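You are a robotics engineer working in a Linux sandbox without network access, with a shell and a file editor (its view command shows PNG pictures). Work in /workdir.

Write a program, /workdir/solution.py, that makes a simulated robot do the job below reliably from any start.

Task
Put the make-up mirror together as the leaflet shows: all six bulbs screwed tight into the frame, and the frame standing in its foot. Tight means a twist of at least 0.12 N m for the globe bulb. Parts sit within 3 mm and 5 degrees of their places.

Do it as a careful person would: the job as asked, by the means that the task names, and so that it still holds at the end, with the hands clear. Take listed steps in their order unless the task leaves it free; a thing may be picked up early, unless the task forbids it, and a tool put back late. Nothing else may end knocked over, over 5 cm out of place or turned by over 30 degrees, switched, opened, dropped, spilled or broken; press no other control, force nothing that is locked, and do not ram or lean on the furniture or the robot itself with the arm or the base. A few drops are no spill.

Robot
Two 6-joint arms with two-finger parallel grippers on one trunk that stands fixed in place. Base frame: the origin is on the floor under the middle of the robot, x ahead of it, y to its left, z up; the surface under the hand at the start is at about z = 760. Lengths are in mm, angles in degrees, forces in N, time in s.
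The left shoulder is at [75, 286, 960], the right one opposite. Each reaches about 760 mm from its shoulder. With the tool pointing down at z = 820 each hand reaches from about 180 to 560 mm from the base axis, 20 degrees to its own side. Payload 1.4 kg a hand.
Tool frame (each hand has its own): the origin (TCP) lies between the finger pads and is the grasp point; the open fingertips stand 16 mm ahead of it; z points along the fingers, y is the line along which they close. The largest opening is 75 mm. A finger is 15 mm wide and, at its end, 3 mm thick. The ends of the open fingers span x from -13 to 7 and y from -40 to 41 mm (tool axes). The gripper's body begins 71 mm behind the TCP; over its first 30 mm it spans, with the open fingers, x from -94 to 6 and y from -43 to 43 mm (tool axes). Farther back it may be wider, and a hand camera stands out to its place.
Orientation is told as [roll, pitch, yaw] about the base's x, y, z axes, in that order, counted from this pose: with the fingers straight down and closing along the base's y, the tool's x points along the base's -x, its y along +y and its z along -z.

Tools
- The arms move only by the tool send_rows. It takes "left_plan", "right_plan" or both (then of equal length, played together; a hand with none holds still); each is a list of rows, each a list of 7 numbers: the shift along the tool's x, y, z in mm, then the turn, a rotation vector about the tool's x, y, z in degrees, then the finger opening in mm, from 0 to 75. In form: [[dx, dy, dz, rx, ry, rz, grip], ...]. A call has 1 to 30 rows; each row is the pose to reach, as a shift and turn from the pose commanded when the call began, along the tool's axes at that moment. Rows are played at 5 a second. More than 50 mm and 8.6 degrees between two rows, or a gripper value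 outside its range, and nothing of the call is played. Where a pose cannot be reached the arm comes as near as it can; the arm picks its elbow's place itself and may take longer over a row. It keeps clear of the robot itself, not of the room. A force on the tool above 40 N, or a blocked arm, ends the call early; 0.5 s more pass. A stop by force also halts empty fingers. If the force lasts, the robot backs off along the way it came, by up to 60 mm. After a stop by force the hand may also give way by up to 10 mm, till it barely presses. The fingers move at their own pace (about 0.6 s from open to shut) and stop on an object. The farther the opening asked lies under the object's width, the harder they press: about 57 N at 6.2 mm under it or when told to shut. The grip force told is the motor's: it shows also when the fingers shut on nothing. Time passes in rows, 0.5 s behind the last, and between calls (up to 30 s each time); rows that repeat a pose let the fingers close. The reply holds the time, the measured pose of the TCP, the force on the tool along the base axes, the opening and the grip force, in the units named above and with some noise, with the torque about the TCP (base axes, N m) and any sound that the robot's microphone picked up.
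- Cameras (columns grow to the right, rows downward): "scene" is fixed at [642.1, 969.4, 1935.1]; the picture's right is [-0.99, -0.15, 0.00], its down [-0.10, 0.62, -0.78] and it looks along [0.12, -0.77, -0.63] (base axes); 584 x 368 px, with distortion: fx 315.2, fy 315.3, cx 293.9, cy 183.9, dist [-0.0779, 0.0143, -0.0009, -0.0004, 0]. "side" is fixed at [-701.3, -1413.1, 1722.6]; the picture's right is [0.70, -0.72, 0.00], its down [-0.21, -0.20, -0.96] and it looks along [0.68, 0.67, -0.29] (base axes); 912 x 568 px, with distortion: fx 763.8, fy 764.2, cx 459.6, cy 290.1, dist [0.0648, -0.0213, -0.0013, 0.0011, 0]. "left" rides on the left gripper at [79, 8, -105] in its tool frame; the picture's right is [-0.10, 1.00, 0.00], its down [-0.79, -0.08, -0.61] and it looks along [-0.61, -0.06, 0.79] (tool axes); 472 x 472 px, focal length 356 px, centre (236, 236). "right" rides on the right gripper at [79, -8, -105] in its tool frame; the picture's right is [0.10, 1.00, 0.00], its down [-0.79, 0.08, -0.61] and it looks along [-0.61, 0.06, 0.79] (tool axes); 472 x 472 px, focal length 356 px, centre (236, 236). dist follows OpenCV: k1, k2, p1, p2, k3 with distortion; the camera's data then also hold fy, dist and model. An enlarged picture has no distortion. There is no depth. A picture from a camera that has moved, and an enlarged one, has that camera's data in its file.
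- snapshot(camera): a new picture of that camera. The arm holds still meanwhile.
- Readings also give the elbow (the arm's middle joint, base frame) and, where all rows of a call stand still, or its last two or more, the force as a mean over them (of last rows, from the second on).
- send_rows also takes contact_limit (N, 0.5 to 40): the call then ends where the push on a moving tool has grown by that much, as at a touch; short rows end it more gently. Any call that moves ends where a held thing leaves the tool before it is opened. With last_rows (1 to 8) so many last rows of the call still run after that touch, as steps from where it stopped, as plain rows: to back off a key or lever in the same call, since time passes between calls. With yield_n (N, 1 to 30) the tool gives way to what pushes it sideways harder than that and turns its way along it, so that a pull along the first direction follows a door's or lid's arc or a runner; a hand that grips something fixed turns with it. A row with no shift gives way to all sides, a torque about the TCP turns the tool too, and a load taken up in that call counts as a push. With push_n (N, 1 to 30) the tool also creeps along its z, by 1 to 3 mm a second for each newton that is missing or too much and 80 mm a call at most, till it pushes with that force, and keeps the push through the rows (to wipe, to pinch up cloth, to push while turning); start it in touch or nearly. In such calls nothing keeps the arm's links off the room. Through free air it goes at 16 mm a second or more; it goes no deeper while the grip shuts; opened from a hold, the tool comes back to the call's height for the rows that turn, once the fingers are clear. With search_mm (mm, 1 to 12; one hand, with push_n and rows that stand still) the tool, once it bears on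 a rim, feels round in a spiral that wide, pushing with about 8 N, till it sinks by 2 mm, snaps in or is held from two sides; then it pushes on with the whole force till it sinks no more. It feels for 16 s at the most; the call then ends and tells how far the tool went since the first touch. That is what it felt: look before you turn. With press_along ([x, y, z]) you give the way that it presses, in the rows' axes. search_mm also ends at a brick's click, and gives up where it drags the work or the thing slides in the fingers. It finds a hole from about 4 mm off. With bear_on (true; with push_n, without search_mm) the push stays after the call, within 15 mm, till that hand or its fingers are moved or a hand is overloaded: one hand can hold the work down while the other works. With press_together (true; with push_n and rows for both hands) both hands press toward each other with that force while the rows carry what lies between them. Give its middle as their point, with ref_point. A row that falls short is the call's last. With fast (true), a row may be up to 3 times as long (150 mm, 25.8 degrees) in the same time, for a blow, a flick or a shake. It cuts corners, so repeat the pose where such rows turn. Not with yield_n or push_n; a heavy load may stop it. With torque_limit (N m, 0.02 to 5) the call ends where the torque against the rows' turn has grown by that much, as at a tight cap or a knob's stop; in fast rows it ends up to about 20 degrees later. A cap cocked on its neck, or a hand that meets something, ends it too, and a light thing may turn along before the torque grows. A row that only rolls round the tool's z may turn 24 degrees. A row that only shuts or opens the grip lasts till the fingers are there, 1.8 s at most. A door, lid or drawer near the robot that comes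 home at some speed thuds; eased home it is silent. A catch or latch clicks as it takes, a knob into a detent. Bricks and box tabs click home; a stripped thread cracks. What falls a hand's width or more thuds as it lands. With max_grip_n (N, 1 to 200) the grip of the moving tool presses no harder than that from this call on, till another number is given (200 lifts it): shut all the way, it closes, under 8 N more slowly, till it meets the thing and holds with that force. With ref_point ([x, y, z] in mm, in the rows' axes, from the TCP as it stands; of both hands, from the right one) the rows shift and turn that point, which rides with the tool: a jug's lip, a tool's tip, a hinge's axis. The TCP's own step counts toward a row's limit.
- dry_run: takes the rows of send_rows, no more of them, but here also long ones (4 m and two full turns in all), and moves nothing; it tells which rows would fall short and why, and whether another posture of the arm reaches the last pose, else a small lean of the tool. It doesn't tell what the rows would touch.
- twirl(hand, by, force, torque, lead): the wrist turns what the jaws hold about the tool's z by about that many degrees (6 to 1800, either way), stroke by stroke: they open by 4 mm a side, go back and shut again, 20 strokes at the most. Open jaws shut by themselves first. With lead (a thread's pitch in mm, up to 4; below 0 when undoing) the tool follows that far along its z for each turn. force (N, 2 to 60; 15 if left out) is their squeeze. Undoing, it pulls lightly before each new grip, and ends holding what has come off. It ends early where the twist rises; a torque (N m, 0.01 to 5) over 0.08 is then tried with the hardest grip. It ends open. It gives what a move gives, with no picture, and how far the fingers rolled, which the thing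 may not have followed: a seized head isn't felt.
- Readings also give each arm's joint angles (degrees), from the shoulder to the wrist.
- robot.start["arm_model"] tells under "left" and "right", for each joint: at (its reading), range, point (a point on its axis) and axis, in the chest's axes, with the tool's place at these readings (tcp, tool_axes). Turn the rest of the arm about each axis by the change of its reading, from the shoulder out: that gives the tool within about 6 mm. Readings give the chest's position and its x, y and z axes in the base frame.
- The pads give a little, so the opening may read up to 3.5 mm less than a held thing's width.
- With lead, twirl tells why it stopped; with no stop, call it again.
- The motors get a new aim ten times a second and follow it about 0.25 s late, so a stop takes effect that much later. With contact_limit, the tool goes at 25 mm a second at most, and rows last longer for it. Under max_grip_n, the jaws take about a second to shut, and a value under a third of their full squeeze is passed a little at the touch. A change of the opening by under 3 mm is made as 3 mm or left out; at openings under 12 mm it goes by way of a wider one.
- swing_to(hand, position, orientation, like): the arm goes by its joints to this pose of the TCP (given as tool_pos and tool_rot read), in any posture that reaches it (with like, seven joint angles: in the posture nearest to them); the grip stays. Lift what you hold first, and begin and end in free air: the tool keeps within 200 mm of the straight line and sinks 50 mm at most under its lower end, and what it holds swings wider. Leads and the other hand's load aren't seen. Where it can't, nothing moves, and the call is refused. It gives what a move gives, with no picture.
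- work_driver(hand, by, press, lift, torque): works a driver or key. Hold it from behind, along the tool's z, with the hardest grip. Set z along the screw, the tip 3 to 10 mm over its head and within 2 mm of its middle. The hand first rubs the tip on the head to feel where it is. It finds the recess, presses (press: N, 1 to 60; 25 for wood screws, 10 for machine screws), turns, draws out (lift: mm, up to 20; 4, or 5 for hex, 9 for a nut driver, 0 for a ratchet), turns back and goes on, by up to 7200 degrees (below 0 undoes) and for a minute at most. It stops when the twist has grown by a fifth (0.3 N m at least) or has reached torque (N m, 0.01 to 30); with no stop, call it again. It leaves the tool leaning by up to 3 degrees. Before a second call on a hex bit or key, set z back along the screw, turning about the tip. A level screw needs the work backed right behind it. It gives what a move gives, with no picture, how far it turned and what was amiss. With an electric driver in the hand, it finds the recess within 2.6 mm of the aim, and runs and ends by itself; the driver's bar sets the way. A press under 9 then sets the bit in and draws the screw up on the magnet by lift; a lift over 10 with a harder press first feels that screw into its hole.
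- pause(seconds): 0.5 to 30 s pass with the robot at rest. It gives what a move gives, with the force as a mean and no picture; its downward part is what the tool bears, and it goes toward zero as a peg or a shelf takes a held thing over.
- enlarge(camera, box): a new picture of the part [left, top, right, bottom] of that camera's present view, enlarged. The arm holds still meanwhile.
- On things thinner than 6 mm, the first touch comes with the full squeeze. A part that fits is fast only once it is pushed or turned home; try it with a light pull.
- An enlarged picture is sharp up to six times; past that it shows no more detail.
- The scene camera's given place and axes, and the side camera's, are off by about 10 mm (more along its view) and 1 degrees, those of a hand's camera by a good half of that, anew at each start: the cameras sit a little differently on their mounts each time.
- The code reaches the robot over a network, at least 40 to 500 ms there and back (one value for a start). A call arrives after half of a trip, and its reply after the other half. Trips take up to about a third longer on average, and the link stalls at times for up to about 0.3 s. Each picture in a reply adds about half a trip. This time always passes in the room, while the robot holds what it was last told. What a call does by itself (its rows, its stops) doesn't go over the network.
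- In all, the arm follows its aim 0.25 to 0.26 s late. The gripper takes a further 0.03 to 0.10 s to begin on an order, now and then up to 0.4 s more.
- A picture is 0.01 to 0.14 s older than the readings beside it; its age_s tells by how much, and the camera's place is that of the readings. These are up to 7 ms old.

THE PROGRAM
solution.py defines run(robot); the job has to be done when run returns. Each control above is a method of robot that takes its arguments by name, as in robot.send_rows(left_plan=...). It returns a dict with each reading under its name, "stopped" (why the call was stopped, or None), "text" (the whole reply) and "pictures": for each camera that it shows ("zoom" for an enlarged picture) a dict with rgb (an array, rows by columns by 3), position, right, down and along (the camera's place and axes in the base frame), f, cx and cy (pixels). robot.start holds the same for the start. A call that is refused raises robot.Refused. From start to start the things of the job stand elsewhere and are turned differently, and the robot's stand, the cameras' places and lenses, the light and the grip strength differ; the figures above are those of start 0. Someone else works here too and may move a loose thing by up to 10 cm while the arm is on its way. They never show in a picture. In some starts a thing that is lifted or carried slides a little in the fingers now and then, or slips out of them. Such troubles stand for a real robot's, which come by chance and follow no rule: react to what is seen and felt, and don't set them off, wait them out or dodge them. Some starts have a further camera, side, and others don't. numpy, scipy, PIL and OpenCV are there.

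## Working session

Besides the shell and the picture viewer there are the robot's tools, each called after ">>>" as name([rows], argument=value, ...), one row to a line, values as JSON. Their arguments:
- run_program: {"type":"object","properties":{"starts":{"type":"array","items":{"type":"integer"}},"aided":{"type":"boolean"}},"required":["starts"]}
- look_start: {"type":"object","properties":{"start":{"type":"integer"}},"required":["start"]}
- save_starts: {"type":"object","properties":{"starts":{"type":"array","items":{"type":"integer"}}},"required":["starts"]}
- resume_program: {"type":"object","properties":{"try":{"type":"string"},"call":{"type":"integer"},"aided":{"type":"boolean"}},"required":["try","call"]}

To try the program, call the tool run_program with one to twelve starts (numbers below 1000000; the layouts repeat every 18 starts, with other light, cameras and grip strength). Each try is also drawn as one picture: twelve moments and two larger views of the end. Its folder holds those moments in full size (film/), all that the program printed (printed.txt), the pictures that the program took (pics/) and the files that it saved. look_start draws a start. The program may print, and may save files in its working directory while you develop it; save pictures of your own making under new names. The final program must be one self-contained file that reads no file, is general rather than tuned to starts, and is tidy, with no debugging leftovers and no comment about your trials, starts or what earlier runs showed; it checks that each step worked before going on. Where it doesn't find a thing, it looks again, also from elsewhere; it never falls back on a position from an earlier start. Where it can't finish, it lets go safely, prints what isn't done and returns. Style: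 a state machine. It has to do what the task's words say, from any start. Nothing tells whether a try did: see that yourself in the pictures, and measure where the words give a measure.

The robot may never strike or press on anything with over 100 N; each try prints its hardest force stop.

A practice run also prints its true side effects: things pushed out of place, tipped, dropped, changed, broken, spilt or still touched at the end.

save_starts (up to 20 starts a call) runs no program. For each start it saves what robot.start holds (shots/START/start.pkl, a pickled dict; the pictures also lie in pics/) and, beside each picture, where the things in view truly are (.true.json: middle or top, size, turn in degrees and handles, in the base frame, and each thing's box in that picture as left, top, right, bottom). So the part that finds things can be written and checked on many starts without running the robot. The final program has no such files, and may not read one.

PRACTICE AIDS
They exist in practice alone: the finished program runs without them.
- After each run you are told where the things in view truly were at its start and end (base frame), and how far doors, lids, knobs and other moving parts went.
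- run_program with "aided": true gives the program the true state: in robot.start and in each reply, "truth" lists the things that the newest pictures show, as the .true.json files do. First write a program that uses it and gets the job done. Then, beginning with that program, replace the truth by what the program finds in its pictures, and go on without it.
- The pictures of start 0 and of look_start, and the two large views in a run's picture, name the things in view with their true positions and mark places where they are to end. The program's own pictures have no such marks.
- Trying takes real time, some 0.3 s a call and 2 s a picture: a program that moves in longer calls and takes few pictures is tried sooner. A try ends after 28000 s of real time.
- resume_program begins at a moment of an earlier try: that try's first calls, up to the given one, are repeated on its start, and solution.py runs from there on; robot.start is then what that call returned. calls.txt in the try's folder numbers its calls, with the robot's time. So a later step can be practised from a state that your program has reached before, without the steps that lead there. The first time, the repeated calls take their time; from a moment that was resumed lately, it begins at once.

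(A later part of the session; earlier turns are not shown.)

```bash
cd /workdir; ls dev; wc -l dev/*.py; cat dev/mk.sh; ls runs | tail -10
```

```text
an1.py
an2.py
arm.py
ba.py
bench.py
bulb.py
dbg.py
dbg2.py
e1.py
e10.py
e11.py
e12.py
e13.py
e14.py
e15.py
e16.py
e17.py
e18.py
e19.py
e2.py
e20.py
e3.py
e4.py
e5.py
e6.py
e7.py
e8.py
e9.py
ed.py
fing.py
job.py
kin.py
lib.py
mk.sh
mock.py
old
plan.py
r1.py
res.sh
sh.sh
shc.py
sheet.py
space.py
st.py
t1.py
t10.py
t11.py
t12.py
t13.py
t14.py
t15.py
t16.py
t2.py
t3.py
t4.py
t5.py
t6.py
t7.py
t8.py
t9.py
t_kin.py
t_vis.py
vis.py
vis0.py
world.py
xl.py
xlib.py
xlib2.py
    40 dev/an1.py
    26 dev/an2.py
   225 dev/arm.py
   128 dev/ba.py
   199 dev/bench.py
   175 dev/bulb.py
    39 dev/dbg.py
    45 dev/dbg2.py
    41 dev/e1.py
    23 dev/e10.py
    25 dev/e11.py
    32 dev/e12.py
    13 dev/e13.py
    52 dev/e14.py
    30 dev/e15.py
    17 dev/e16.py
     9 dev/e17.py
    24 dev/e18.py
    12 dev/e19.py
    22 dev/e2.py
    17 dev/e20.py
    40 dev/e3.py
    28 dev/e4.py
    19 dev/e5.py
    20 dev/e6.py
    12 dev/e7.py
    27 dev/e8.py
    21 dev/e9.py
     4 dev/ed.py
    77 dev/fing.py
   531 dev/job.py
   138 dev/kin.py
    43 dev/lib.py
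    34 dev/mock.py
   134 dev/plan.py
    17 dev/r1.py
     8 dev/shc.py
    12 dev/sheet.py
    72 dev/space.py
     2 dev/st.py
     9 dev/t1.py
    16 dev/t10.py
    22 dev/t11.py
    12 dev/t12.py
     6 dev/t13.py
    10 dev/t14.py
    15 dev/t15.py
    20 dev/t16.py
    37 dev/t2.py
    19 dev/t3.py
    14 dev/t4.py
     6 dev/t5.py
     6 dev/t6.py
    18 dev/t7.py
    11 dev/t8.py
    10 dev/t9.py
    34 dev/t_kin.py
    26 dev/t_vis.py
   313 dev/vis.py
    51 dev/vis0.py
    73 dev/world.py
    85 dev/xl.py
    69 dev/xlib.py
    45 dev/xlib2.py
  3360 total
#!/bin/bash
cd /workdir/dev; cat kin.py vis.py bulb.py space.py world.py arm.py bench.py plan.py job.py "$@" > ../solution.py; python3 -m py_compile ../solution.py
028_start1
029_start1
030_start1
031_start2
032_start2
033_start2
034_start2
035_start2
036_start2
037_start2
```

```bash
cd /workdir/dev; cat job.py | head -430
```

```text
# ---------------------------------------------------------------- handling the bulbs

CARRY_GRIP, TURN_GRIP = 15.0, 6.0
THREAD_START, SEATED = 30.0, 24.2     # how far a globe's middle is out of the socket's mouth
TWIST_RISE = 0.14                     # N m over the twist of a bulb that still turns freely


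class Handler(Planner):
    """The moves that the states are made of."""

    def look_again(self, arm, B):
        """Inspects a loose bulb anew and returns its present pose."""
        self.park(self.other(arm))
        seen = self.inspect(arm, B[:3, 3])
        if seen is None:
            raise Trouble('a bulb is no longer where it lay')
        self.loose = [seen if known is B else known for known in self.loose]
        return seen

    def pick(self, arm, B, T):
        """Takes up the bulb at the pose B, with the tool at about T."""
        arm.grip, middle, held = BULB_OPENING, B[:3, 3], inv(T) @ B
        self.travel(arm, T @ APPROACH)
        for back, step, across in ((16, 10, 12), (0, 4, 6)):
            seen = self.globe(arm, middle, across)
            ray = unit(seen - arm.camera[:3, 3])
            middle = seen - 0.4 * ray * (ray @ (seen - middle))
            T = shifted(T, middle - apply(T, held[:3, 3]))
            arm.line(T @ pose(p=-back * Z), step)
        arm.settle(T, within=1.2, tries=2)
        arm.shut(CARRY_GRIP)
        if not 28 < arm.opening < 37:
            raise Trouble('the fingers missed the globe')
        arm.holds, arm.held = 'bulb', held
        self.loose = [known for known in self.loose if known is not B]
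        arm.line(shifted(T, 50 * Z), 14)
        self.check_hold(arm)

    def check_hold(self, arm, view=None):
        """Finds the globe between the fingers anew."""
        middle = self.globe(arm, apply(arm.tool, arm.held[:3, 3]), 9, view)
        arm.held = pose(arm.held[:3, :3], apply(inv(arm.tool), middle))

    def put_down(self, arm, place, T):
        """Lays the held bulb at the pose place, with the tool at about T."""
        self.travel(arm, shifted(T, 35 * Z))
        view = arm.view()
        self.glance(arm, view)
        self.check_hold(arm, view)
        T = shifted(T, place[:3, 3] - apply(T, arm.held[:3, 3]))
        arm.line(shifted(T, 8 * Z), 6)
        arm.settle(shifted(T, 8 * Z), within=1.2, tries=2)
        arm.line(shifted(T, -3 * Z), 2, touching=True)
        arm.open(BULB_OPENING)
        self.loose.append(place)
        arm.line(arm.tool @ APPROACH, 12)
        self.look_again(arm, place)

    def watch(self, socket, held):
        """Sets the right camera to see a socket from the side, past the left hand."""
        first, last = self.stroke_range(socket, held)
        poses = [self.facing(self.on_axis(socket, out), roll, held) for out in (22, 75) for roll in (first, (first + last) / 2, last)]
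        sweep = [self.left.balls(q) for q in (self.world.readings('left', T) for T in poses) if q is not None]
        body = Balls(placed(poses[0], hand_balls(46)[hand_balls(46)[:, 2] < -35]), 10)
        view = self.look_at(self.right, self.on_axis(socket, 20), 300, 64, -15, [Balls(np.vstack(sweep), ARM_GAP)], [body])
        self.confirm(self.right, view, 'frame')

    def side_view(self, socket):
        """An enlarged picture of a socket from the right camera, and that camera's pose in the frame's axes."""
        view = self.right.view()
        fit = self.match(self.right, view, 'frame')
        if not fit:
            raise Trouble('the frame is not where it was')
        zoom = self.right.zoom(view, self.on_axis(socket, 20), 100)
        C = refine([self.covered(self.right, each, 'frame') for each in (view, zoom)], FRAME, fit.C, (4, 3, 2, 2)).C
        hand = C @ inv(self.mark('frame')) @ self.left.tool
        self.left.hide_hand(zoom, hand, [np.sign(inv(hand)[1, 3])])
        return zoom, inv(C)

    def depth(self, socket):
        """How far the globe of the bulb in a socket is out of the mouth."""
        zoom, camera = self.side_view(socket)
        middle = find_globe(zoom, apply(inv(camera), SOCKETS[socket] - 28 * X), 10, 4)
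        if middle is None:
            return np.inf
        ray = camera[:3, :3] @ middle
        return np.linalg.lstsq(np.column_stack([ray, X]), SOCKETS[socket] - camera[:3, 3], rcond=None)[0][1]

    def roll_shift(self, socket, first, last):
        """How far a socket seems to shift, by the left arm's errors, from the first roll to the last."""
        arm, sights = self.left, []
        for roll in (last, first):
            arm.line(self.facing(self.on_axis(socket, 50), roll, arm.held), 15)
            self.world.drift('left', 0.3)
            view = arm.view()
            sights.append((arm.q, apply(inv(arm.eye) @ self.confirm(arm, view, 'frame').C, SOCKETS[socket])))
            self.check_hold(arm, view)
        return np.subtract(*[apply(self.world.tool('left', q), mouth) for q, mouth in sights])

    def see_bulb(self, socket, with_axis=False):
        """The held bulb's pose in the frame's axes, from both hand cameras; corrects its pose in the hand."""
        arm, view = self.left, self.left.view()
        self.check_hold(arm, view)
        fit = self.match(arm, view, 'frame', pixels=30)
        zoom, camera = self.side_view(socket)
        middle = fit and find_globe(zoom, apply(inv(camera) @ inv(fit.C) @ arm.eye, arm.held[:3, 3]), 9, 4)
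        if middle is None:
            raise Trouble('the bulb is not to be seen before its socket')
        to_tool = (inv(arm.tool) @ self.right.camera @ inv(camera))[:3, :3]
        seen = crossing([inv(fit.C), camera], [apply(arm.eye, arm.held[:3, 3]), middle])
        axis = to_tool.T @ arm.held[:3, 2]
        if with_axis:
            axis = side_axis(zoom, camera, bulb_pose(apply(camera, middle), axis))
        arm.held = bulb_pose(apply(inv(arm.eye) @ fit.C, seen), to_tool @ axis)
        if abs(arm.held[1, 2]) > 0.25 or not 14 < np.degrees(np.arctan2(-arm.held[0, 2], arm.held[2, 2])) < 45:
            raise Trouble('the bulb sits askew in the fingers')
        return bulb_pose(seen, axis)

    def line_up(self, socket, roll):
        """Brings the cap's tip just before the socket's mouth. Returns the left arm's error there."""
        arm, error = self.left, np.zeros(3)
        arm.line(self.facing(self.on_axis(socket, 48), roll, arm.held), 4, 3)
        for k in range(4):
            B = self.see_bulb(socket, with_axis=k == 0)
            error = apply(arm.tool, arm.held[:3, 3]) - apply(self.mark('frame'), B[:3, 3])
            if k and np.linalg.norm((apply(B, CAP_END * Z) - SOCKETS[socket])[1:]) < 1.5:
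                break
            T = self.facing(self.on_axis(socket, CAP_END + 5) + error, roll, arm.held)
            arm.line(T, 4, 3)
            arm.settle(T, apply(arm.held, CAP_END * Z), 1.0, 3)
        return error

    def feel_in(self, socket, roll, point):
        """Presses the globe toward the point and circles it. Returns the point, corrected, at which
        the cap went in up to its thread, or None."""
        arm, held = self.left, self.left.held
        for radius in (0, 2, 3, 3):
            circle = [point + radius * heading(90, a) for a in range(0, 361, 45)] if radius else []
            arm.through([self.facing(p, roll, held) for p in [point, *circle, point]], 2, touching=True)
            B = self.see_bulb(socket)
            if B[0, 3] > MOUTH_X - THREAD_START - 0.3:
                return point - self.mark('frame')[:3, 1:3] @ (B[:3, 3] - SOCKETS[socket])[1:] / 2
            point = point - self.mark('frame')[:3, 1:3] @ (apply(B, CAP_END * Z) - SOCKETS[socket])[1:]
        return None

    def roll(self, rolls, points, held, **options):
        """Rolls the left hand about the axis of a bulb whose globe goes from the first point to the second."""
        n = int(abs(rolls[1] - rolls[0]) / 6.2) + 2
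        poses = [self.facing(point, roll, held) for point, roll in zip(np.linspace(*points, n), np.linspace(*rolls, n))]
        self.left.follow([self.left.solve(T) for T in poses[1:]], **options)

    def back_off(self, arm):
        """Draws a hand back out of what it is close to."""
        if arm.gaps(arm.q, self.furniture() + self.mirror() + self.strays()).min() < 12:
            ways = [arm.tool @ APPROACH, shifted(arm.tool, 50 * Z)]
            if arm.holds == 'bulb':
                ways = [shifted(arm.tool, -45 * (arm.tool @ arm.held)[:3, 2]), *ways]
            elif arm.holds == 'frame':
                ways = ways[1:]
            arm.line(max(ways, key=lambda T: min(arm.room(T, self.solids(arm), margin=0), 12)), 10)


# ---------------------------------------------------------------- the job

COLLAR_GRASP = pose(tilted(0, 70), (-10.3, -68, 0)) @ pose(p=(1.5, 0, -15.5))   # the tool in the frame's axes
TONGUE_CORNER = pose(p=(5.4, -25, TONGUE_END))
SLOT_DEPTH = 24.5
ORDER = (1, 3, 5, 0, 2, 4)            # the right column first, each from the bottom up
TRAY_PLACES = [(465, 210), (380, 300), (560, 120), (560, 300), (380, 120)]
MOST_TROUBLES, MOST_MOVES = 6, 30


class Job(Handler):
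    """The state machine: a state is a method that does one step and returns the next state."""

    def __init__(self, robot):
        super().__init__(robot)
        self.standing, self.tight = False, set()
        self.twists = {socket: [] for socket in ORDER}
        self.arm = self.bulb = self.limit = self.socket = self.lay_at = None     # what the next state works on
        self.troubles = self.moves = 0

    def run(self, state):
        while state:
            try:
                state = state()
            except Trouble as trouble:
                print(f'{state.__name__}: {trouble}')
                self.troubles += 1
                state = self.recover if self.troubles < MOST_TROUBLES else self.give_up

    def around(self, name, offset):
        """Places at which to look for a thing that belongs at this offset on the board."""
        usual = apply(self.board, offset)
        first = self.mark(name)[:3, 3] if name in self.world.nominal else usual
        return [first, usual + (-70, 70, 0), usual + (-70, -70, 0), usual]

    def survey(self):
        for arm in (self.left, self.right):
            if arm.eye is None:
                arm.view()
            self.park(arm)
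        if 'tray' not in self.world.nominal:
            self.discover(self.left, 'tray', TRAY_PLACES)
        self.discover(self.left, 'tray', self.around('tray', (0, 230, 0)))
        if self.standing:
            self.find_standing()
        else:
            self.discover(self.left, 'foot', self.around('foot', (60, 0, 0)))
            self.park(self.left)
            self.discover(self.right, 'foot', self.around('foot', (60, 0, 0)))
            self.discover(self.right, 'frame', self.around('frame', (0, -250, 0)))
        self.scan()
        return self.choose

    def find_standing(self):
        """Finds the standing mirror anew, and whether the socket last worked on holds a bulb."""
        try:
            self.discover(self.left, 'frame', self.around('frame', (60, 0, 0)), RESTING['foot'] @ STANDING)
        except Trouble:
            self.standing = bool(self.tight)
            raise
        F = self.mark('frame')
        foot = pose(rot(Z, bearing(F[:3, 0])[0]), (*apply(F, (0, 0, -135))[:2], BOARD_Z))
        if np.linalg.norm(difference(foot, self.mark('foot'))) > 6:
            self.world.place('foot', foot, ON_THE_BOARD)
        self.check_standing()
        if self.socket is not None:
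            self.fitted = self.tight | ({self.socket} if self.shows_bulb(self.socket) else set())

    def shows_bulb(self, socket):
        """Whether the left camera sees a bulb in this socket from any side."""
        for azimuth, elevation in ((-15, -20), (-40, -35), (5, -40)):
            view = self.look_at(self.left, self.on_axis(socket, 26), 260, azimuth, elevation)
            self.confirm(self.left, view, 'frame')
            if find_globe(view, apply(inv(self.left.camera), self.on_axis(socket, 26)), 7, 8) is not None:
                return True
        return False

    def choose(self):
        """Picks the next step: finish a bulb, lay the bulbs out, stand the frame, fit a bulb, check."""
        self.socket = next((k for k in ORDER if k not in self.tight), None)
        if self.socket is None:
            return self.check
        if self.socket in self.fitted:
            return self.screw
        solids = self.finished()
        if self.plan_move(lambda B: solids):
            return self.move_bulb
        if not self.standing:
            return self.take_frame
        for self.bulb in sorted(self.loose, key=lambda B: B[0, 3]):
            if screwing_grasp(self.left, self.bulb, solids + self.strays(self.bulb)) is not None:
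                return self.fetch
        if self.plan_move(lambda B: solids + self.strays(B)):
            return self.move_bulb
        raise Trouble('there is no bulb that can be taken')

    def plan_move(self, solids_for):
        """Whether a bulb that can't be taken for screwing among its solids can be laid better."""
        for self.bulb in sorted(self.loose, key=self.urgency) if self.moves < MOST_MOVES else []:
            self.limit = self.awkwardness(self.bulb, solids_for(self.bulb))
            for self.arm in (self.left, self.right):
                if self.limit >= UNREADY and self.best_move(self.arm, self.bulb, self.limit):
                    return True
        return False

    def move_bulb(self):
        self.moves += 1
        B = self.look_again(self.arm, self.bulb)
        move = self.best_move(self.arm, B, self.limit)
        if move:
            _, grasp, place, release = move
            self.pick(self.arm, B, grasp)
            self.put_down(self.arm, place, release)
        return self.choose

    def take_frame(self):
        arm = self.right
        self.park(self.left)
        for azimuth in (25, -35):
            self.confirm(arm, self.look_at(arm, self.mark('frame')[:3, 3], 310, azimuth, -62), 'frame')
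        arm.grip = 45.0
        self.travel(arm, shifted(self.mark('frame') @ COLLAR_GRASP, 70 * Z))
        for height, step in ((20, 15), (0, 6)):
            self.confirm(arm, arm.view(), 'frame')
            arm.line(shifted(self.mark('frame') @ COLLAR_GRASP, height * Z), step)
        self.lay_at = self.mark('frame')
        arm.settle(self.lay_at @ COLLAR_GRASP, within=1, tries=2)
        arm.shut(200)
        if not 19 < arm.opening < 26:
            raise Trouble('the fingers missed the collar')
        arm.holds, arm.held = 'frame', inv(COLLAR_GRASP)
        self.check_frame_hold()
        for F in self.carry_poses():
            self.carry(F)
        return self.stand_frame

    def carry_poses(self):
        """The frame's poses on the way from its rests to beside the foot."""
        halfway = pose(rot(Y, -50) @ LYING, apply(self.board, (-20, -250, 176))) @ pose(p=(15, 68, 0))
        return [shifted(self.lay_at, 55 * Z), halfway, pose(p=apply(self.board, (45, -150, 216)))]

    def carry(self, F):
        self.travel(self.right, F @ inv(self.right.held), step=20, turn=4)
        self.check_frame_hold()

    def check_frame_hold(self):
        """Finds the frame's pose in the right hand anew."""
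        arm = self.right
        fit = self.match(arm, arm.view(), 'frame', arm.tool @ arm.held)
        if not fit or not 19 < arm.opening < 26:
            raise Trouble('the frame has slipped')
        arm.held = inv(arm.eye) @ fit.C

    def watch_slot(self):
        """Sets the left camera to see the slot, and returns the foot's pose in that camera's axes."""
        arm = self.left
        final = self.mark('foot') @ STANDING
        shunned = [Balls(placed(shifted(final, up * Z), FRAME_BALLS), 15) for up in (0, 55)]
        shunned += [Balls(self.right.balls(self.right.solve(shifted(final @ COLLAR_GRASP, up * Z))), ARM_GAP) for up in (0, 55)]
        view = self.look_at(arm, apply(self.mark('foot'), (0, 0, 50)), 350, -55, -27, shunned)
        fit = self.confirm(arm, view, 'foot')
        views = [view, arm.zoom(view, apply(self.mark('foot'), (0, 0, 30)), 180)]
        return refine([self.covered(arm, each, 'foot') for each in views], FOOT, fit.C, (4, 3, 2, 2)).C

    def see_tongue(self, foot):
        """Corrects the frame's pose in the right hand by what the left camera sees of it and the
        foot. Returns the frame's pose in the foot's axes."""
        arm, view = self.left, self.left.view()
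        views = [view, arm.zoom(view, apply(self.mark('foot'), (0, 0, 45)), 180)]
        fit = self.match(arm, view, 'frame', self.right.tool @ self.right.held)
        now = refine([self.covered(arm, each, 'foot') for each in views], FOOT, foot, (8, 5, 3, 2), (0.5, 10))
        if not fit or now.share < 0.3:
            raise Trouble('the tongue is not to be seen over the slot')
        if np.linalg.norm(now.C[:3, 3] - foot[:3, 3]) > 2.5:
            foot[:] = now.C
        return inv(foot) @ refine([self.covered(arm, each, 'frame') for each in views], FRAME, fit.C, (4, 3, 2, 2)).C

    def stand_frame(self):
        """Sets one corner of the tongue into the slot, feels it home, and lowers the frame."""
        arm = self.right
        foot = self.watch_slot()

        def at(x, y, height, pitch, roll):
            corner = pose(rot(Y, pitch) @ rot(X, roll), (x + 5.4, y - 25, FOOT_HEIGHT + height))
            return self.mark('foot') @ corner @ inv(TONGUE_CORNER) @ inv(arm.held)

        self.travel(arm, at(-4, 7, 30, 6, 6), step=20, turn=4)
        for height in (14, 5):
            arm.held = inv(arm.tool) @ self.mark('foot') @ self.see_tongue(foot)
            arm.line(at(-4, 7, height, 6, 6), 4, 2)
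            arm.settle(at(-4, 7, height, 6, 6), (arm.held @ TONGUE_CORNER)[:3, 3], 1.5, 3)
        x, y = (self.see_tongue(foot) @ TONGUE_CORNER)[:2, 3] + (-5.4, 25)
        if abs(x + 4) > 4 or abs(y - 7) > 6:
            raise Trouble('the tongue is not over the slot')
        feel = [(-5, 7, -9, 6, 6), (1, 7, -9, 6, 6), (0, 7, -11, 1, 6), (0, -4, -11, 0, 6), (0, -4, -14, 0, 0), (0, 0, -16, 0, 0)]
        arm.through([at(*point) for point in feel], 2, 1, touching=True)
        if self.see_tongue(foot)[2, 3] > STANDING[2, 3] + SLOT_DEPTH - 2.5:
            raise Trouble('the tongue did not find the slot')
        self.lower_frame(foot)
        arm.open(40)
        self.standing = True
        self.world.place('frame', self.mark('foot') @ STANDING, [2, 2, 1, 4, 4, 1])
        arm.line(arm.tool @ APPROACH, 10)
        self.park(arm)
        self.check_standing()
        return self.choose

    def lower_frame(self, foot):
        """Rocks the frame down its slot, and takes the strain off the arm between the pushes."""
        arm = self.right
        for _ in range(5):
            F = self.see_tongue(foot)
            if F[2, 3] < STANDING[2, 3] + 2:
                return
            arm.relax()
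            mouth = inv(arm.tool) @ self.mark('foot') @ pose(p=(0, 0, FOOT_HEIGHT))
            upright, way = -rotvec(F[:3, :3]) * [1, 1, 0], min(F[2, 3] - STANDING[2, 3], 10)
            rocking = [(0, -1.5, 0.3), (1, 0, 0.5), (0, 1, 0.7), (-1, 0, 0.9), (0, -1.5, 1), (0, 0, 1)]
            arm.through([arm.tool @ mouth @ nudge([*upright + (roll, pitch, 0), 0, 0, -way * part]) @ inv(mouth)
                         for roll, pitch, part in rocking], 3, 1, touching=True)

    def check_standing(self):
        """Makes sure that the frame stands all the way down in its foot; returns the picture."""
        arm = self.left
        view = self.look_at(arm, apply(self.mark('foot'), (0, 0, 85)), 420, -30, -25)
        foot, frame = self.confirm(arm, view, 'foot'), self.confirm(arm, view, 'frame')
        self.off = off = difference(inv(foot.C) @ frame.C @ pose(p=(0, 0, -130)), STANDING @ pose(p=(0, 0, -130)))
        if np.linalg.norm(off[:3]) > 5 or np.linalg.norm(off[4:]) > 4:
            raise Trouble('the frame does not sit right in its foot')
        return view

    def fetch(self):
        B = self.look_again(self.left, self.bulb)
        T = screwing_grasp(self.left, B, self.finished() + self.strays(B))
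        if T is None:
            return self.choose
        self.pick(self.left, B, T)
        return self.start_bulb

    def start_bulb(self):
        """Sets the held bulb into its socket and gives it the first turn."""
        arm, socket = self.left, self.socket
        self.watch(socket, arm.held)
        first, last = self.stroke_range(socket, arm.held)
        self.travel(arm, self.facing(self.on_axis(socket, 75), last, arm.held))
        shift = self.roll_shift(socket, first, last)
        pushed = THREAD_START - 2 - 0.045 * (SOCKETS[socket][2] + 137)      # the frame leans back through its play
        for _ in range(3):
            error = self.line_up(socket, first)
            start = self.feel_in(socket, first, self.on_axis(socket, pushed) + error)
            if start is not None:
                break
            arm.line(shifted(arm.tool, self.on_axis(socket, 50) - self.on_axis(socket, pushed)), 4)
            self.confirm(self.right, self.right.view(), 'frame')
        else:
            raise Trouble('the cap does not go into the socket')
        arm.holds = None
        self.fitted.add(socket)
        self.roll((first, last), (start, start + shift), arm.held, touching=True)
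        eased = start + shift + self.on_axis(socket, THREAD_START - 2) - self.on_axis(socket, pushed)
        arm.line(self.facing(eased, last, arm.held), 2, touching=True)
        arm.open(ROLL_OPENING)
        return self.screw

    def screw(self):
        """Turns the bulb stroke by stroke, till it is seated and the fingers slip on it."""
```

```bash
cd /workdir/dev; sed -n 430,540p job.py; cat arm.py
```

```text
        """Turns the bulb stroke by stroke, till it is seated and the fingers slip on it."""
        arm, socket, held = self.left, self.socket, slanted()
        first, last = self.stroke_range(socket, held)
        end = self.on_axis(socket, 27)
        if np.linalg.norm(apply(arm.tool, HELD) - end) > 25:
            self.watch(socket, held)
            arm.grip = ROLL_OPENING
            self.travel(arm, self.facing(self.on_axis(socket, 85), last, held))
            view = arm.view()
            self.confirm(arm, view, 'frame')
            end = self.globe(arm, self.on_axis(socket, 27), 10, view)
        arm.line(self.facing(self.globe(arm, end, 12), last, held), 8, 3)
        inward, twists = self.mark('frame')[:3, 0], self.twists[socket]
        shift, grip, stiff, out = np.zeros(3), TURN_GRIP, False, np.inf
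        for stroke in range(int(2400 / (last - first))):
            end = self.globe(arm, apply(arm.tool, HELD), 9)
            self.roll((last, first), (end, end - shift), held)
            start = self.globe(arm, apply(arm.tool, HELD), 9)
            shift = end - start - inward * (inward @ (end - start))
            arm.settle(self.facing(start, first, held), HELD, 0.8, 2)
            if stiff or stroke % 3 == 0:
                before, out = out, self.depth(socket)
                if not stiff and out > before - 0.5:
                    grip = min(grip + 2, CARRY_GRIP)
            arm.shut(grip)
            self.roll((first, last), (start, start + shift + 1.5 * inward), held, touching=True)
            twists.append(-inward @ arm.reading('moment'))
            arm.open(ROLL_OPENING)
            was_stiff, stiff = stiff, twists[-1] > np.median(twists[:7]) + TWIST_RISE
            if was_stiff and stiff and out < SEATED:
                self.tight.add(socket)
                arm.line(shifted(arm.tool, -55 * inward), 12)
                return self.choose
        raise Trouble('the bulb does not get tight')

    def check(self):
        """Makes sure that the mirror stands with all its bulbs, and takes the hands away."""
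        self.park(self.right)
        view = self.check_standing()
        for socket in ORDER:
            near = apply(inv(self.left.camera), self.on_axis(socket, 23))
            if view and find_globe(view, near, 6, 10) is None:
                view = None
            if not view and not self.shows_bulb(socket):
                self.tight.discard(socket)
                self.fitted.discard(socket)
                raise Trouble('a bulb is missing from the frame')
        self.park(self.left)
        print('The mirror stands in its foot, with all six bulbs tight.')

    def free_hands(self):
        """Takes the strain off both arms, opens the fingers that hold nothing, and draws back."""
        for arm in (self.left, self.right):
            arm.relax()
            if not arm.holds or arm.opening < 15:
                arm.open(max(arm.opening, BULB_OPENING))
            self.back_off(arm)

    def recover(self):
        self.free_hands()
        if self.right.holds == 'frame':
            self.check_frame_hold()
            self.carry(self.carry_poses()[-1])
            self.discover(self.left, 'foot', self.around('foot', (60, 0, 0)))
            return self.stand_frame
        self.lay_bulbs_down()
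        return self.survey

    def lay_bulbs_down(self):
        for arm in (self.left, self.right):
            if arm.holds == 'bulb':
                solids = self.furniture() + self.mirror() + self.strays()
                for held, (_, place) in product((arm.held, slanted()), self.resting_places()):
                    release = setting_down(arm, held, place, solids)
                    if release is not None:
                        self.put_down(arm, place, release)
                        break

    def lay_frame_back(self):
        arm = self.right
        if arm.holds == 'frame':
            self.park(self.left)
            for F in self.carry_poses()[::-1]:
                self.carry(F)
            arm.line(self.lay_at @ inv(arm.held), 5)
            arm.open(40)
            self.back_off(arm)

    def give_up(self):
        for step in (self.free_hands, self.lay_bulbs_down, self.lay_frame_back, self.free_hands):
            try:
                step()
            except Trouble as trouble:
                print(f'{step.__name__}: {trouble}')
        if not self.standing:
            print('Not done: the frame does not stand in its foot.')
        print(f'Not done: {len(SOCKETS) - len(self.tight)} bulbs are not screwed tight, and the mirror is unchecked.')


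def run(robot):
    job = Job(robot)
    job.run(job.survey)


# ---------------------------------------------------------------- the arms

FRICTION_LAG = np.array([0.2, 0.5, 0.33, 0.25, 0.25, 0.27])   # degrees by which a moving joint trails its aim
JOINT_PLAY = np.array([0.25, 0.2, 0.25, 0.45, 0.45, 0.5])    # a move this long takes up half of that
CAMERA_PLACE, CAMERA_PITCH = np.array([79.0, 0.0, -105.0]), 37.7
CLEARANCE = 20.0
ARM_GAP = 36.0                                               # the robot keeps its arms this far apart


class Trouble(Exception):
    """A step did not come off."""


class Link:
    """The robot's controls, and the newest readings."""

    def __init__(self, robot):
        self.robot, self.now = robot, dict(robot.start)

    def call(self, name, **arguments):
        try:
            reply = getattr(self.robot, name)(**arguments)
        except self.robot.Refused as refusal:
            raise Trouble(f'{name} was refused: {refusal}') from None
        self.now.update(reply)
        return reply


class Arm:
    """One arm with its hand camera. Poses are true ones: the errors of the readings and the
    joints' friction are made up for."""

    def __init__(self, link, world, hand):
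        self.link, self.world, self.hand = link, world, hand
        self.grip = 75.0                     # the opening last commanded
        self.holds, self.held = None, None   # what the hand holds, and its pose in the tool's axes
        self.eye = None                      # the tool's pose in the camera's axes
        self.forget_aim()

    def forget_aim(self):
        self.aim = self.goal = self.q        # the joint angles last commanded, and those meant
        self.sag = np.zeros(6)
        self.way = np.zeros(6)               # the way in which each joint was last driven

    def reading(self, name):
        return self.link.now[f'{self.hand}_{name}']

    @property
    def told(self):
        return pose(Rotation.from_euler('xyz', self.reading('tool_rot'), degrees=True).as_matrix() @ DOWN,
                    self.reading('tool_pos'))

    @property
    def q(self):
        q = joints(self.hand, self.told)
        return np.delete(self.reading('joint angles'), 2) if q is None else q

    @property
    def tool(self):
        return self.world.tool(self.hand, self.q)

    @property
    def camera(self):
        return self.tool @ inv(self.eye)

    @property
    def opening(self):
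        return self.reading('opening')

    @property
    def load(self):
        """Balls that cover what the hand holds, in the tool's axes."""
        return placed(self.held, SHAPES[self.holds]) if self.holds else np.zeros((0, 4))

    def azimuth_to(self, point):
        return bearing(point - SHOULDER[self.hand])[0]

    def margin(self, T):
        return joint_margin(self.world.readings(self.hand, T))

    def solve(self, T):
        q = self.world.readings(self.hand, T)
        if joint_margin(q) < -1:
            raise Trouble(f'the {self.hand} hand cannot reach {T[:3, 3].round()}')
        return q

    def balls(self, q, opening=None):
        """Balls that cover the arm with its load, or with empty fingers at this opening."""
        hand = np.vstack([hand_balls(round(self.opening)), self.load]) if opening is None else hand_balls(round(opening))
        return np.vstack([placed(self.world.tool(self.hand, q), hand), limb_balls(self.hand, q)])

    def gaps(self, q, solids, opening=None):
        balls = self.balls(q, opening)
        return np.array([solid.gap(balls) for solid in solids])

    def room(self, T, solids, opening=None, margin=5.0):
        """The least gap to the solids at the pose T; negative where the pose is out of easy reach."""
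        q = self.world.readings(self.hand, T)
        return self.gaps(q, solids, opening).min() if joint_margin(q) > margin else -99.0

    def play(self, aims, grip=None, **options):
        """Commands these joint angles, a row each; raises Trouble where the arm is stopped."""
        self.grip = self.grip if grip is None else float(grip)
        for i in range(0, len(aims), 30):
            origin = inv(links(self.hand, self.aim)[-1])
            steps = [origin @ links(self.hand, q)[-1] for q in aims[i:i + 30]]
            plan = [[*map(float, S[:3, 3]), *map(float, rotvec(S[:3, :3])), self.grip] for S in steps]
            reply = self.link.call('send_rows', **{f'{self.hand}_plan': plan}, **options)
            self.aim = aims[i:i + 30][-1]
            if reply['stopped']:
                self.forget_aim()
                raise Trouble(reply['stopped'])
            if 'short by' in reply['text']:
                self.relax()
                if len(aims) > 1:
                    raise Trouble(f'the {self.hand} arm fell short')

    def relax(self):
        """Makes the present pose the commanded one."""
        self.forget_aim()
        self.link.call('swing_to', hand=self.hand, position=self.reading('tool_pos'), orientation=self.reading('tool_rot'))

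    def follow(self, path, hold=3, touching=False, **options):
        """Runs through these joint readings, each aim ahead by its joint's friction. In free air
        the arm's present sag is made up for; while touching, the sag found before stays."""
        if not touching:
            self.goal, self.sag = self.q, self.aim - self.q - self.way * FRICTION_LAG
        aims = []
        for q in path:
            self.way = np.clip(self.way + (q - self.goal) / JOINT_PLAY, -1, 1)
            self.goal = q
            aims.append(q + self.sag + self.way * FRICTION_LAG)
        self.play(aims + aims[-1:] * hold, **options)

    def through(self, poses, step=30.0, turn=6.0, touching=False, **options):
        """Moves the TCP along straight lines through these poses."""
        corners = [self.world.tool(self.hand, self.goal if touching else self.q), *poses]
        path = [self.solve(T) for A, B in zip(corners, corners[1:]) for T in between(A, B, step, turn)]
        self.follow(path, touching=touching, **options)

    def line(self, T, step=30.0, turn=6.0, **options):
        self.through([T], step, turn, **options)

    def evenly(self, a, b, step, turn):
        """Joint readings from a to b, with all joints turning evenly."""
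        poses = [links(self.hand, q)[-1] for q in np.linspace(a, b, 7)]
        d = np.array([difference(A, B) for A, B in zip(poses[1:], poses)])
        n = int(6.3 * max(np.linalg.norm(d[:, 3:], axis=1).max() / step, np.linalg.norm(d[:, :3], axis=1).max() / turn)) + 1
        return list(np.linspace(a, b, n + 1)[1:])

    def travel(self, T, solids, step=32.0, turn=6.5):
        """Moves to the pose T by a way that keeps clear of the solids."""
        a, b = self.q, self.solve(T)
        need = np.minimum(CLEARANCE, np.minimum(self.gaps(a, solids), self.gaps(b, solids)) - 3)

        def clear(q):
            return (self.gaps(q, solids) >= need).all()

        def passable(p, q):
            return all(map(clear, self.evenly(p, q, 14, 5)))

        route = [b]
        if not passable(a, b):
            ends = [links(self.hand, q)[-1] for q in np.linspace(a, b, 5)]
            asides = product(ends, (0, -60, -140), (0, 60, 140, 240))
            stops = [joints(self.hand, shifted(E, (back, 0, up))) for E, back, up in asides if back or up]
            route = shortest_route(np.array([a, *[q for q in stops if joint_margin(q) > 4 and clear(q)], b]), passable)
            if route is None:
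                raise Trouble(f'the {self.hand} arm finds no free way')
        self.follow([q for p, r in zip([a, *route], route) for q in self.evenly(p, r, step, turn)])
        self.world.drift(self.hand, 0.15)

    def settle(self, T, point=(0, 0, 0), within=0.8, tries=5):
        """Corrects until a point of the tool is where the pose T puts it."""
        for _ in range(tries):
            if (np.linalg.norm(apply(T, point) - apply(self.tool, point)) < within
                    and np.linalg.norm(difference(T, self.tool)[:3]) < 1.5):
                return
            self.follow(list(self.q + np.outer((0.25, 0.5, 0.7), self.solve(T) - self.q)), hold=2)

    def shut(self, force):
        self.play([self.aim], 0, max_grip_n=force)

    def open(self, opening):
        self.holds = None
        self.play([self.aim], opening)
        self.relax()

    def viewpoints(self, target, azimuth, elevation, distance):
        """Tool poses from which the camera shows the target clear of the fingers, those that are
        nearest to the wished line of sight first."""
        level = np.cos(np.radians(elevation))
        changes = sorted(product(range(-60, 61, 10), range(-32, 33, 8), (1, 1.15, 0.85, 1.35), range(-50, 51, 25)),
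                         key=lambda c: (c[0] * (0.2 + level)) ** 2 + c[1] ** 2 + (90 * c[2] - 90) ** 2 + (0.4 * c[3]) ** 2)
        for turn, rise, stretch, spin in changes:
            sight = heading(azimuth + turn, elevation + rise)
            R = rot(sight, spin) @ tilted(azimuth + turn, 90 + elevation + rise - CAMERA_PITCH + 19.5)
            yield pose(R, target - sight * distance * stretch - R @ CAMERA_PLACE)

    def view(self):
        view = View(self.link.call('snapshot', camera=self.hand)['pictures'][self.hand])
        if self.eye is None:
            self.eye = fit_fingers(view, self.opening, inv(view.told) @ self.told).C
        self.hide_hand(view, self.eye)
        return view

    def zoom(self, view, point, size):
        """An enlarged picture of a square, size mm wide, round a point that the view shows."""
        P = apply(inv(self.camera), point)
        half = int(np.clip(view.f * size / P[2] / 2, 40, 200))
        middle = np.clip(view.project(P), half, view.size - half).astype(int)
        box = [int(edge) for edge in (*(middle - half), *(middle + half))]
        enlarged = View(self.link.call('enlarge', camera=self.hand, box=box)['pictures']['zoom'])
        self.hide_hand(enlarged, self.eye)
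        return enlarged

    def hide_hand(self, view, C, sides=(1, -1)):
        """Marks where this hand, at the pose C in a camera's axes, covers that camera's picture."""
        for side in sides:
            finger = (FINGER + [0, self.opening / 2, 0]) * [1, side, 1]
            view.hide(apply(C, finger[:6]))
            view.hide(apply(C, finger[[0, 3, 4, 5, 6, 7]]))
        view.hide(apply(C, [[x, y, z] for x in (-94, 4) for y in (-70, 70) for z in (-62, -75)]))
```

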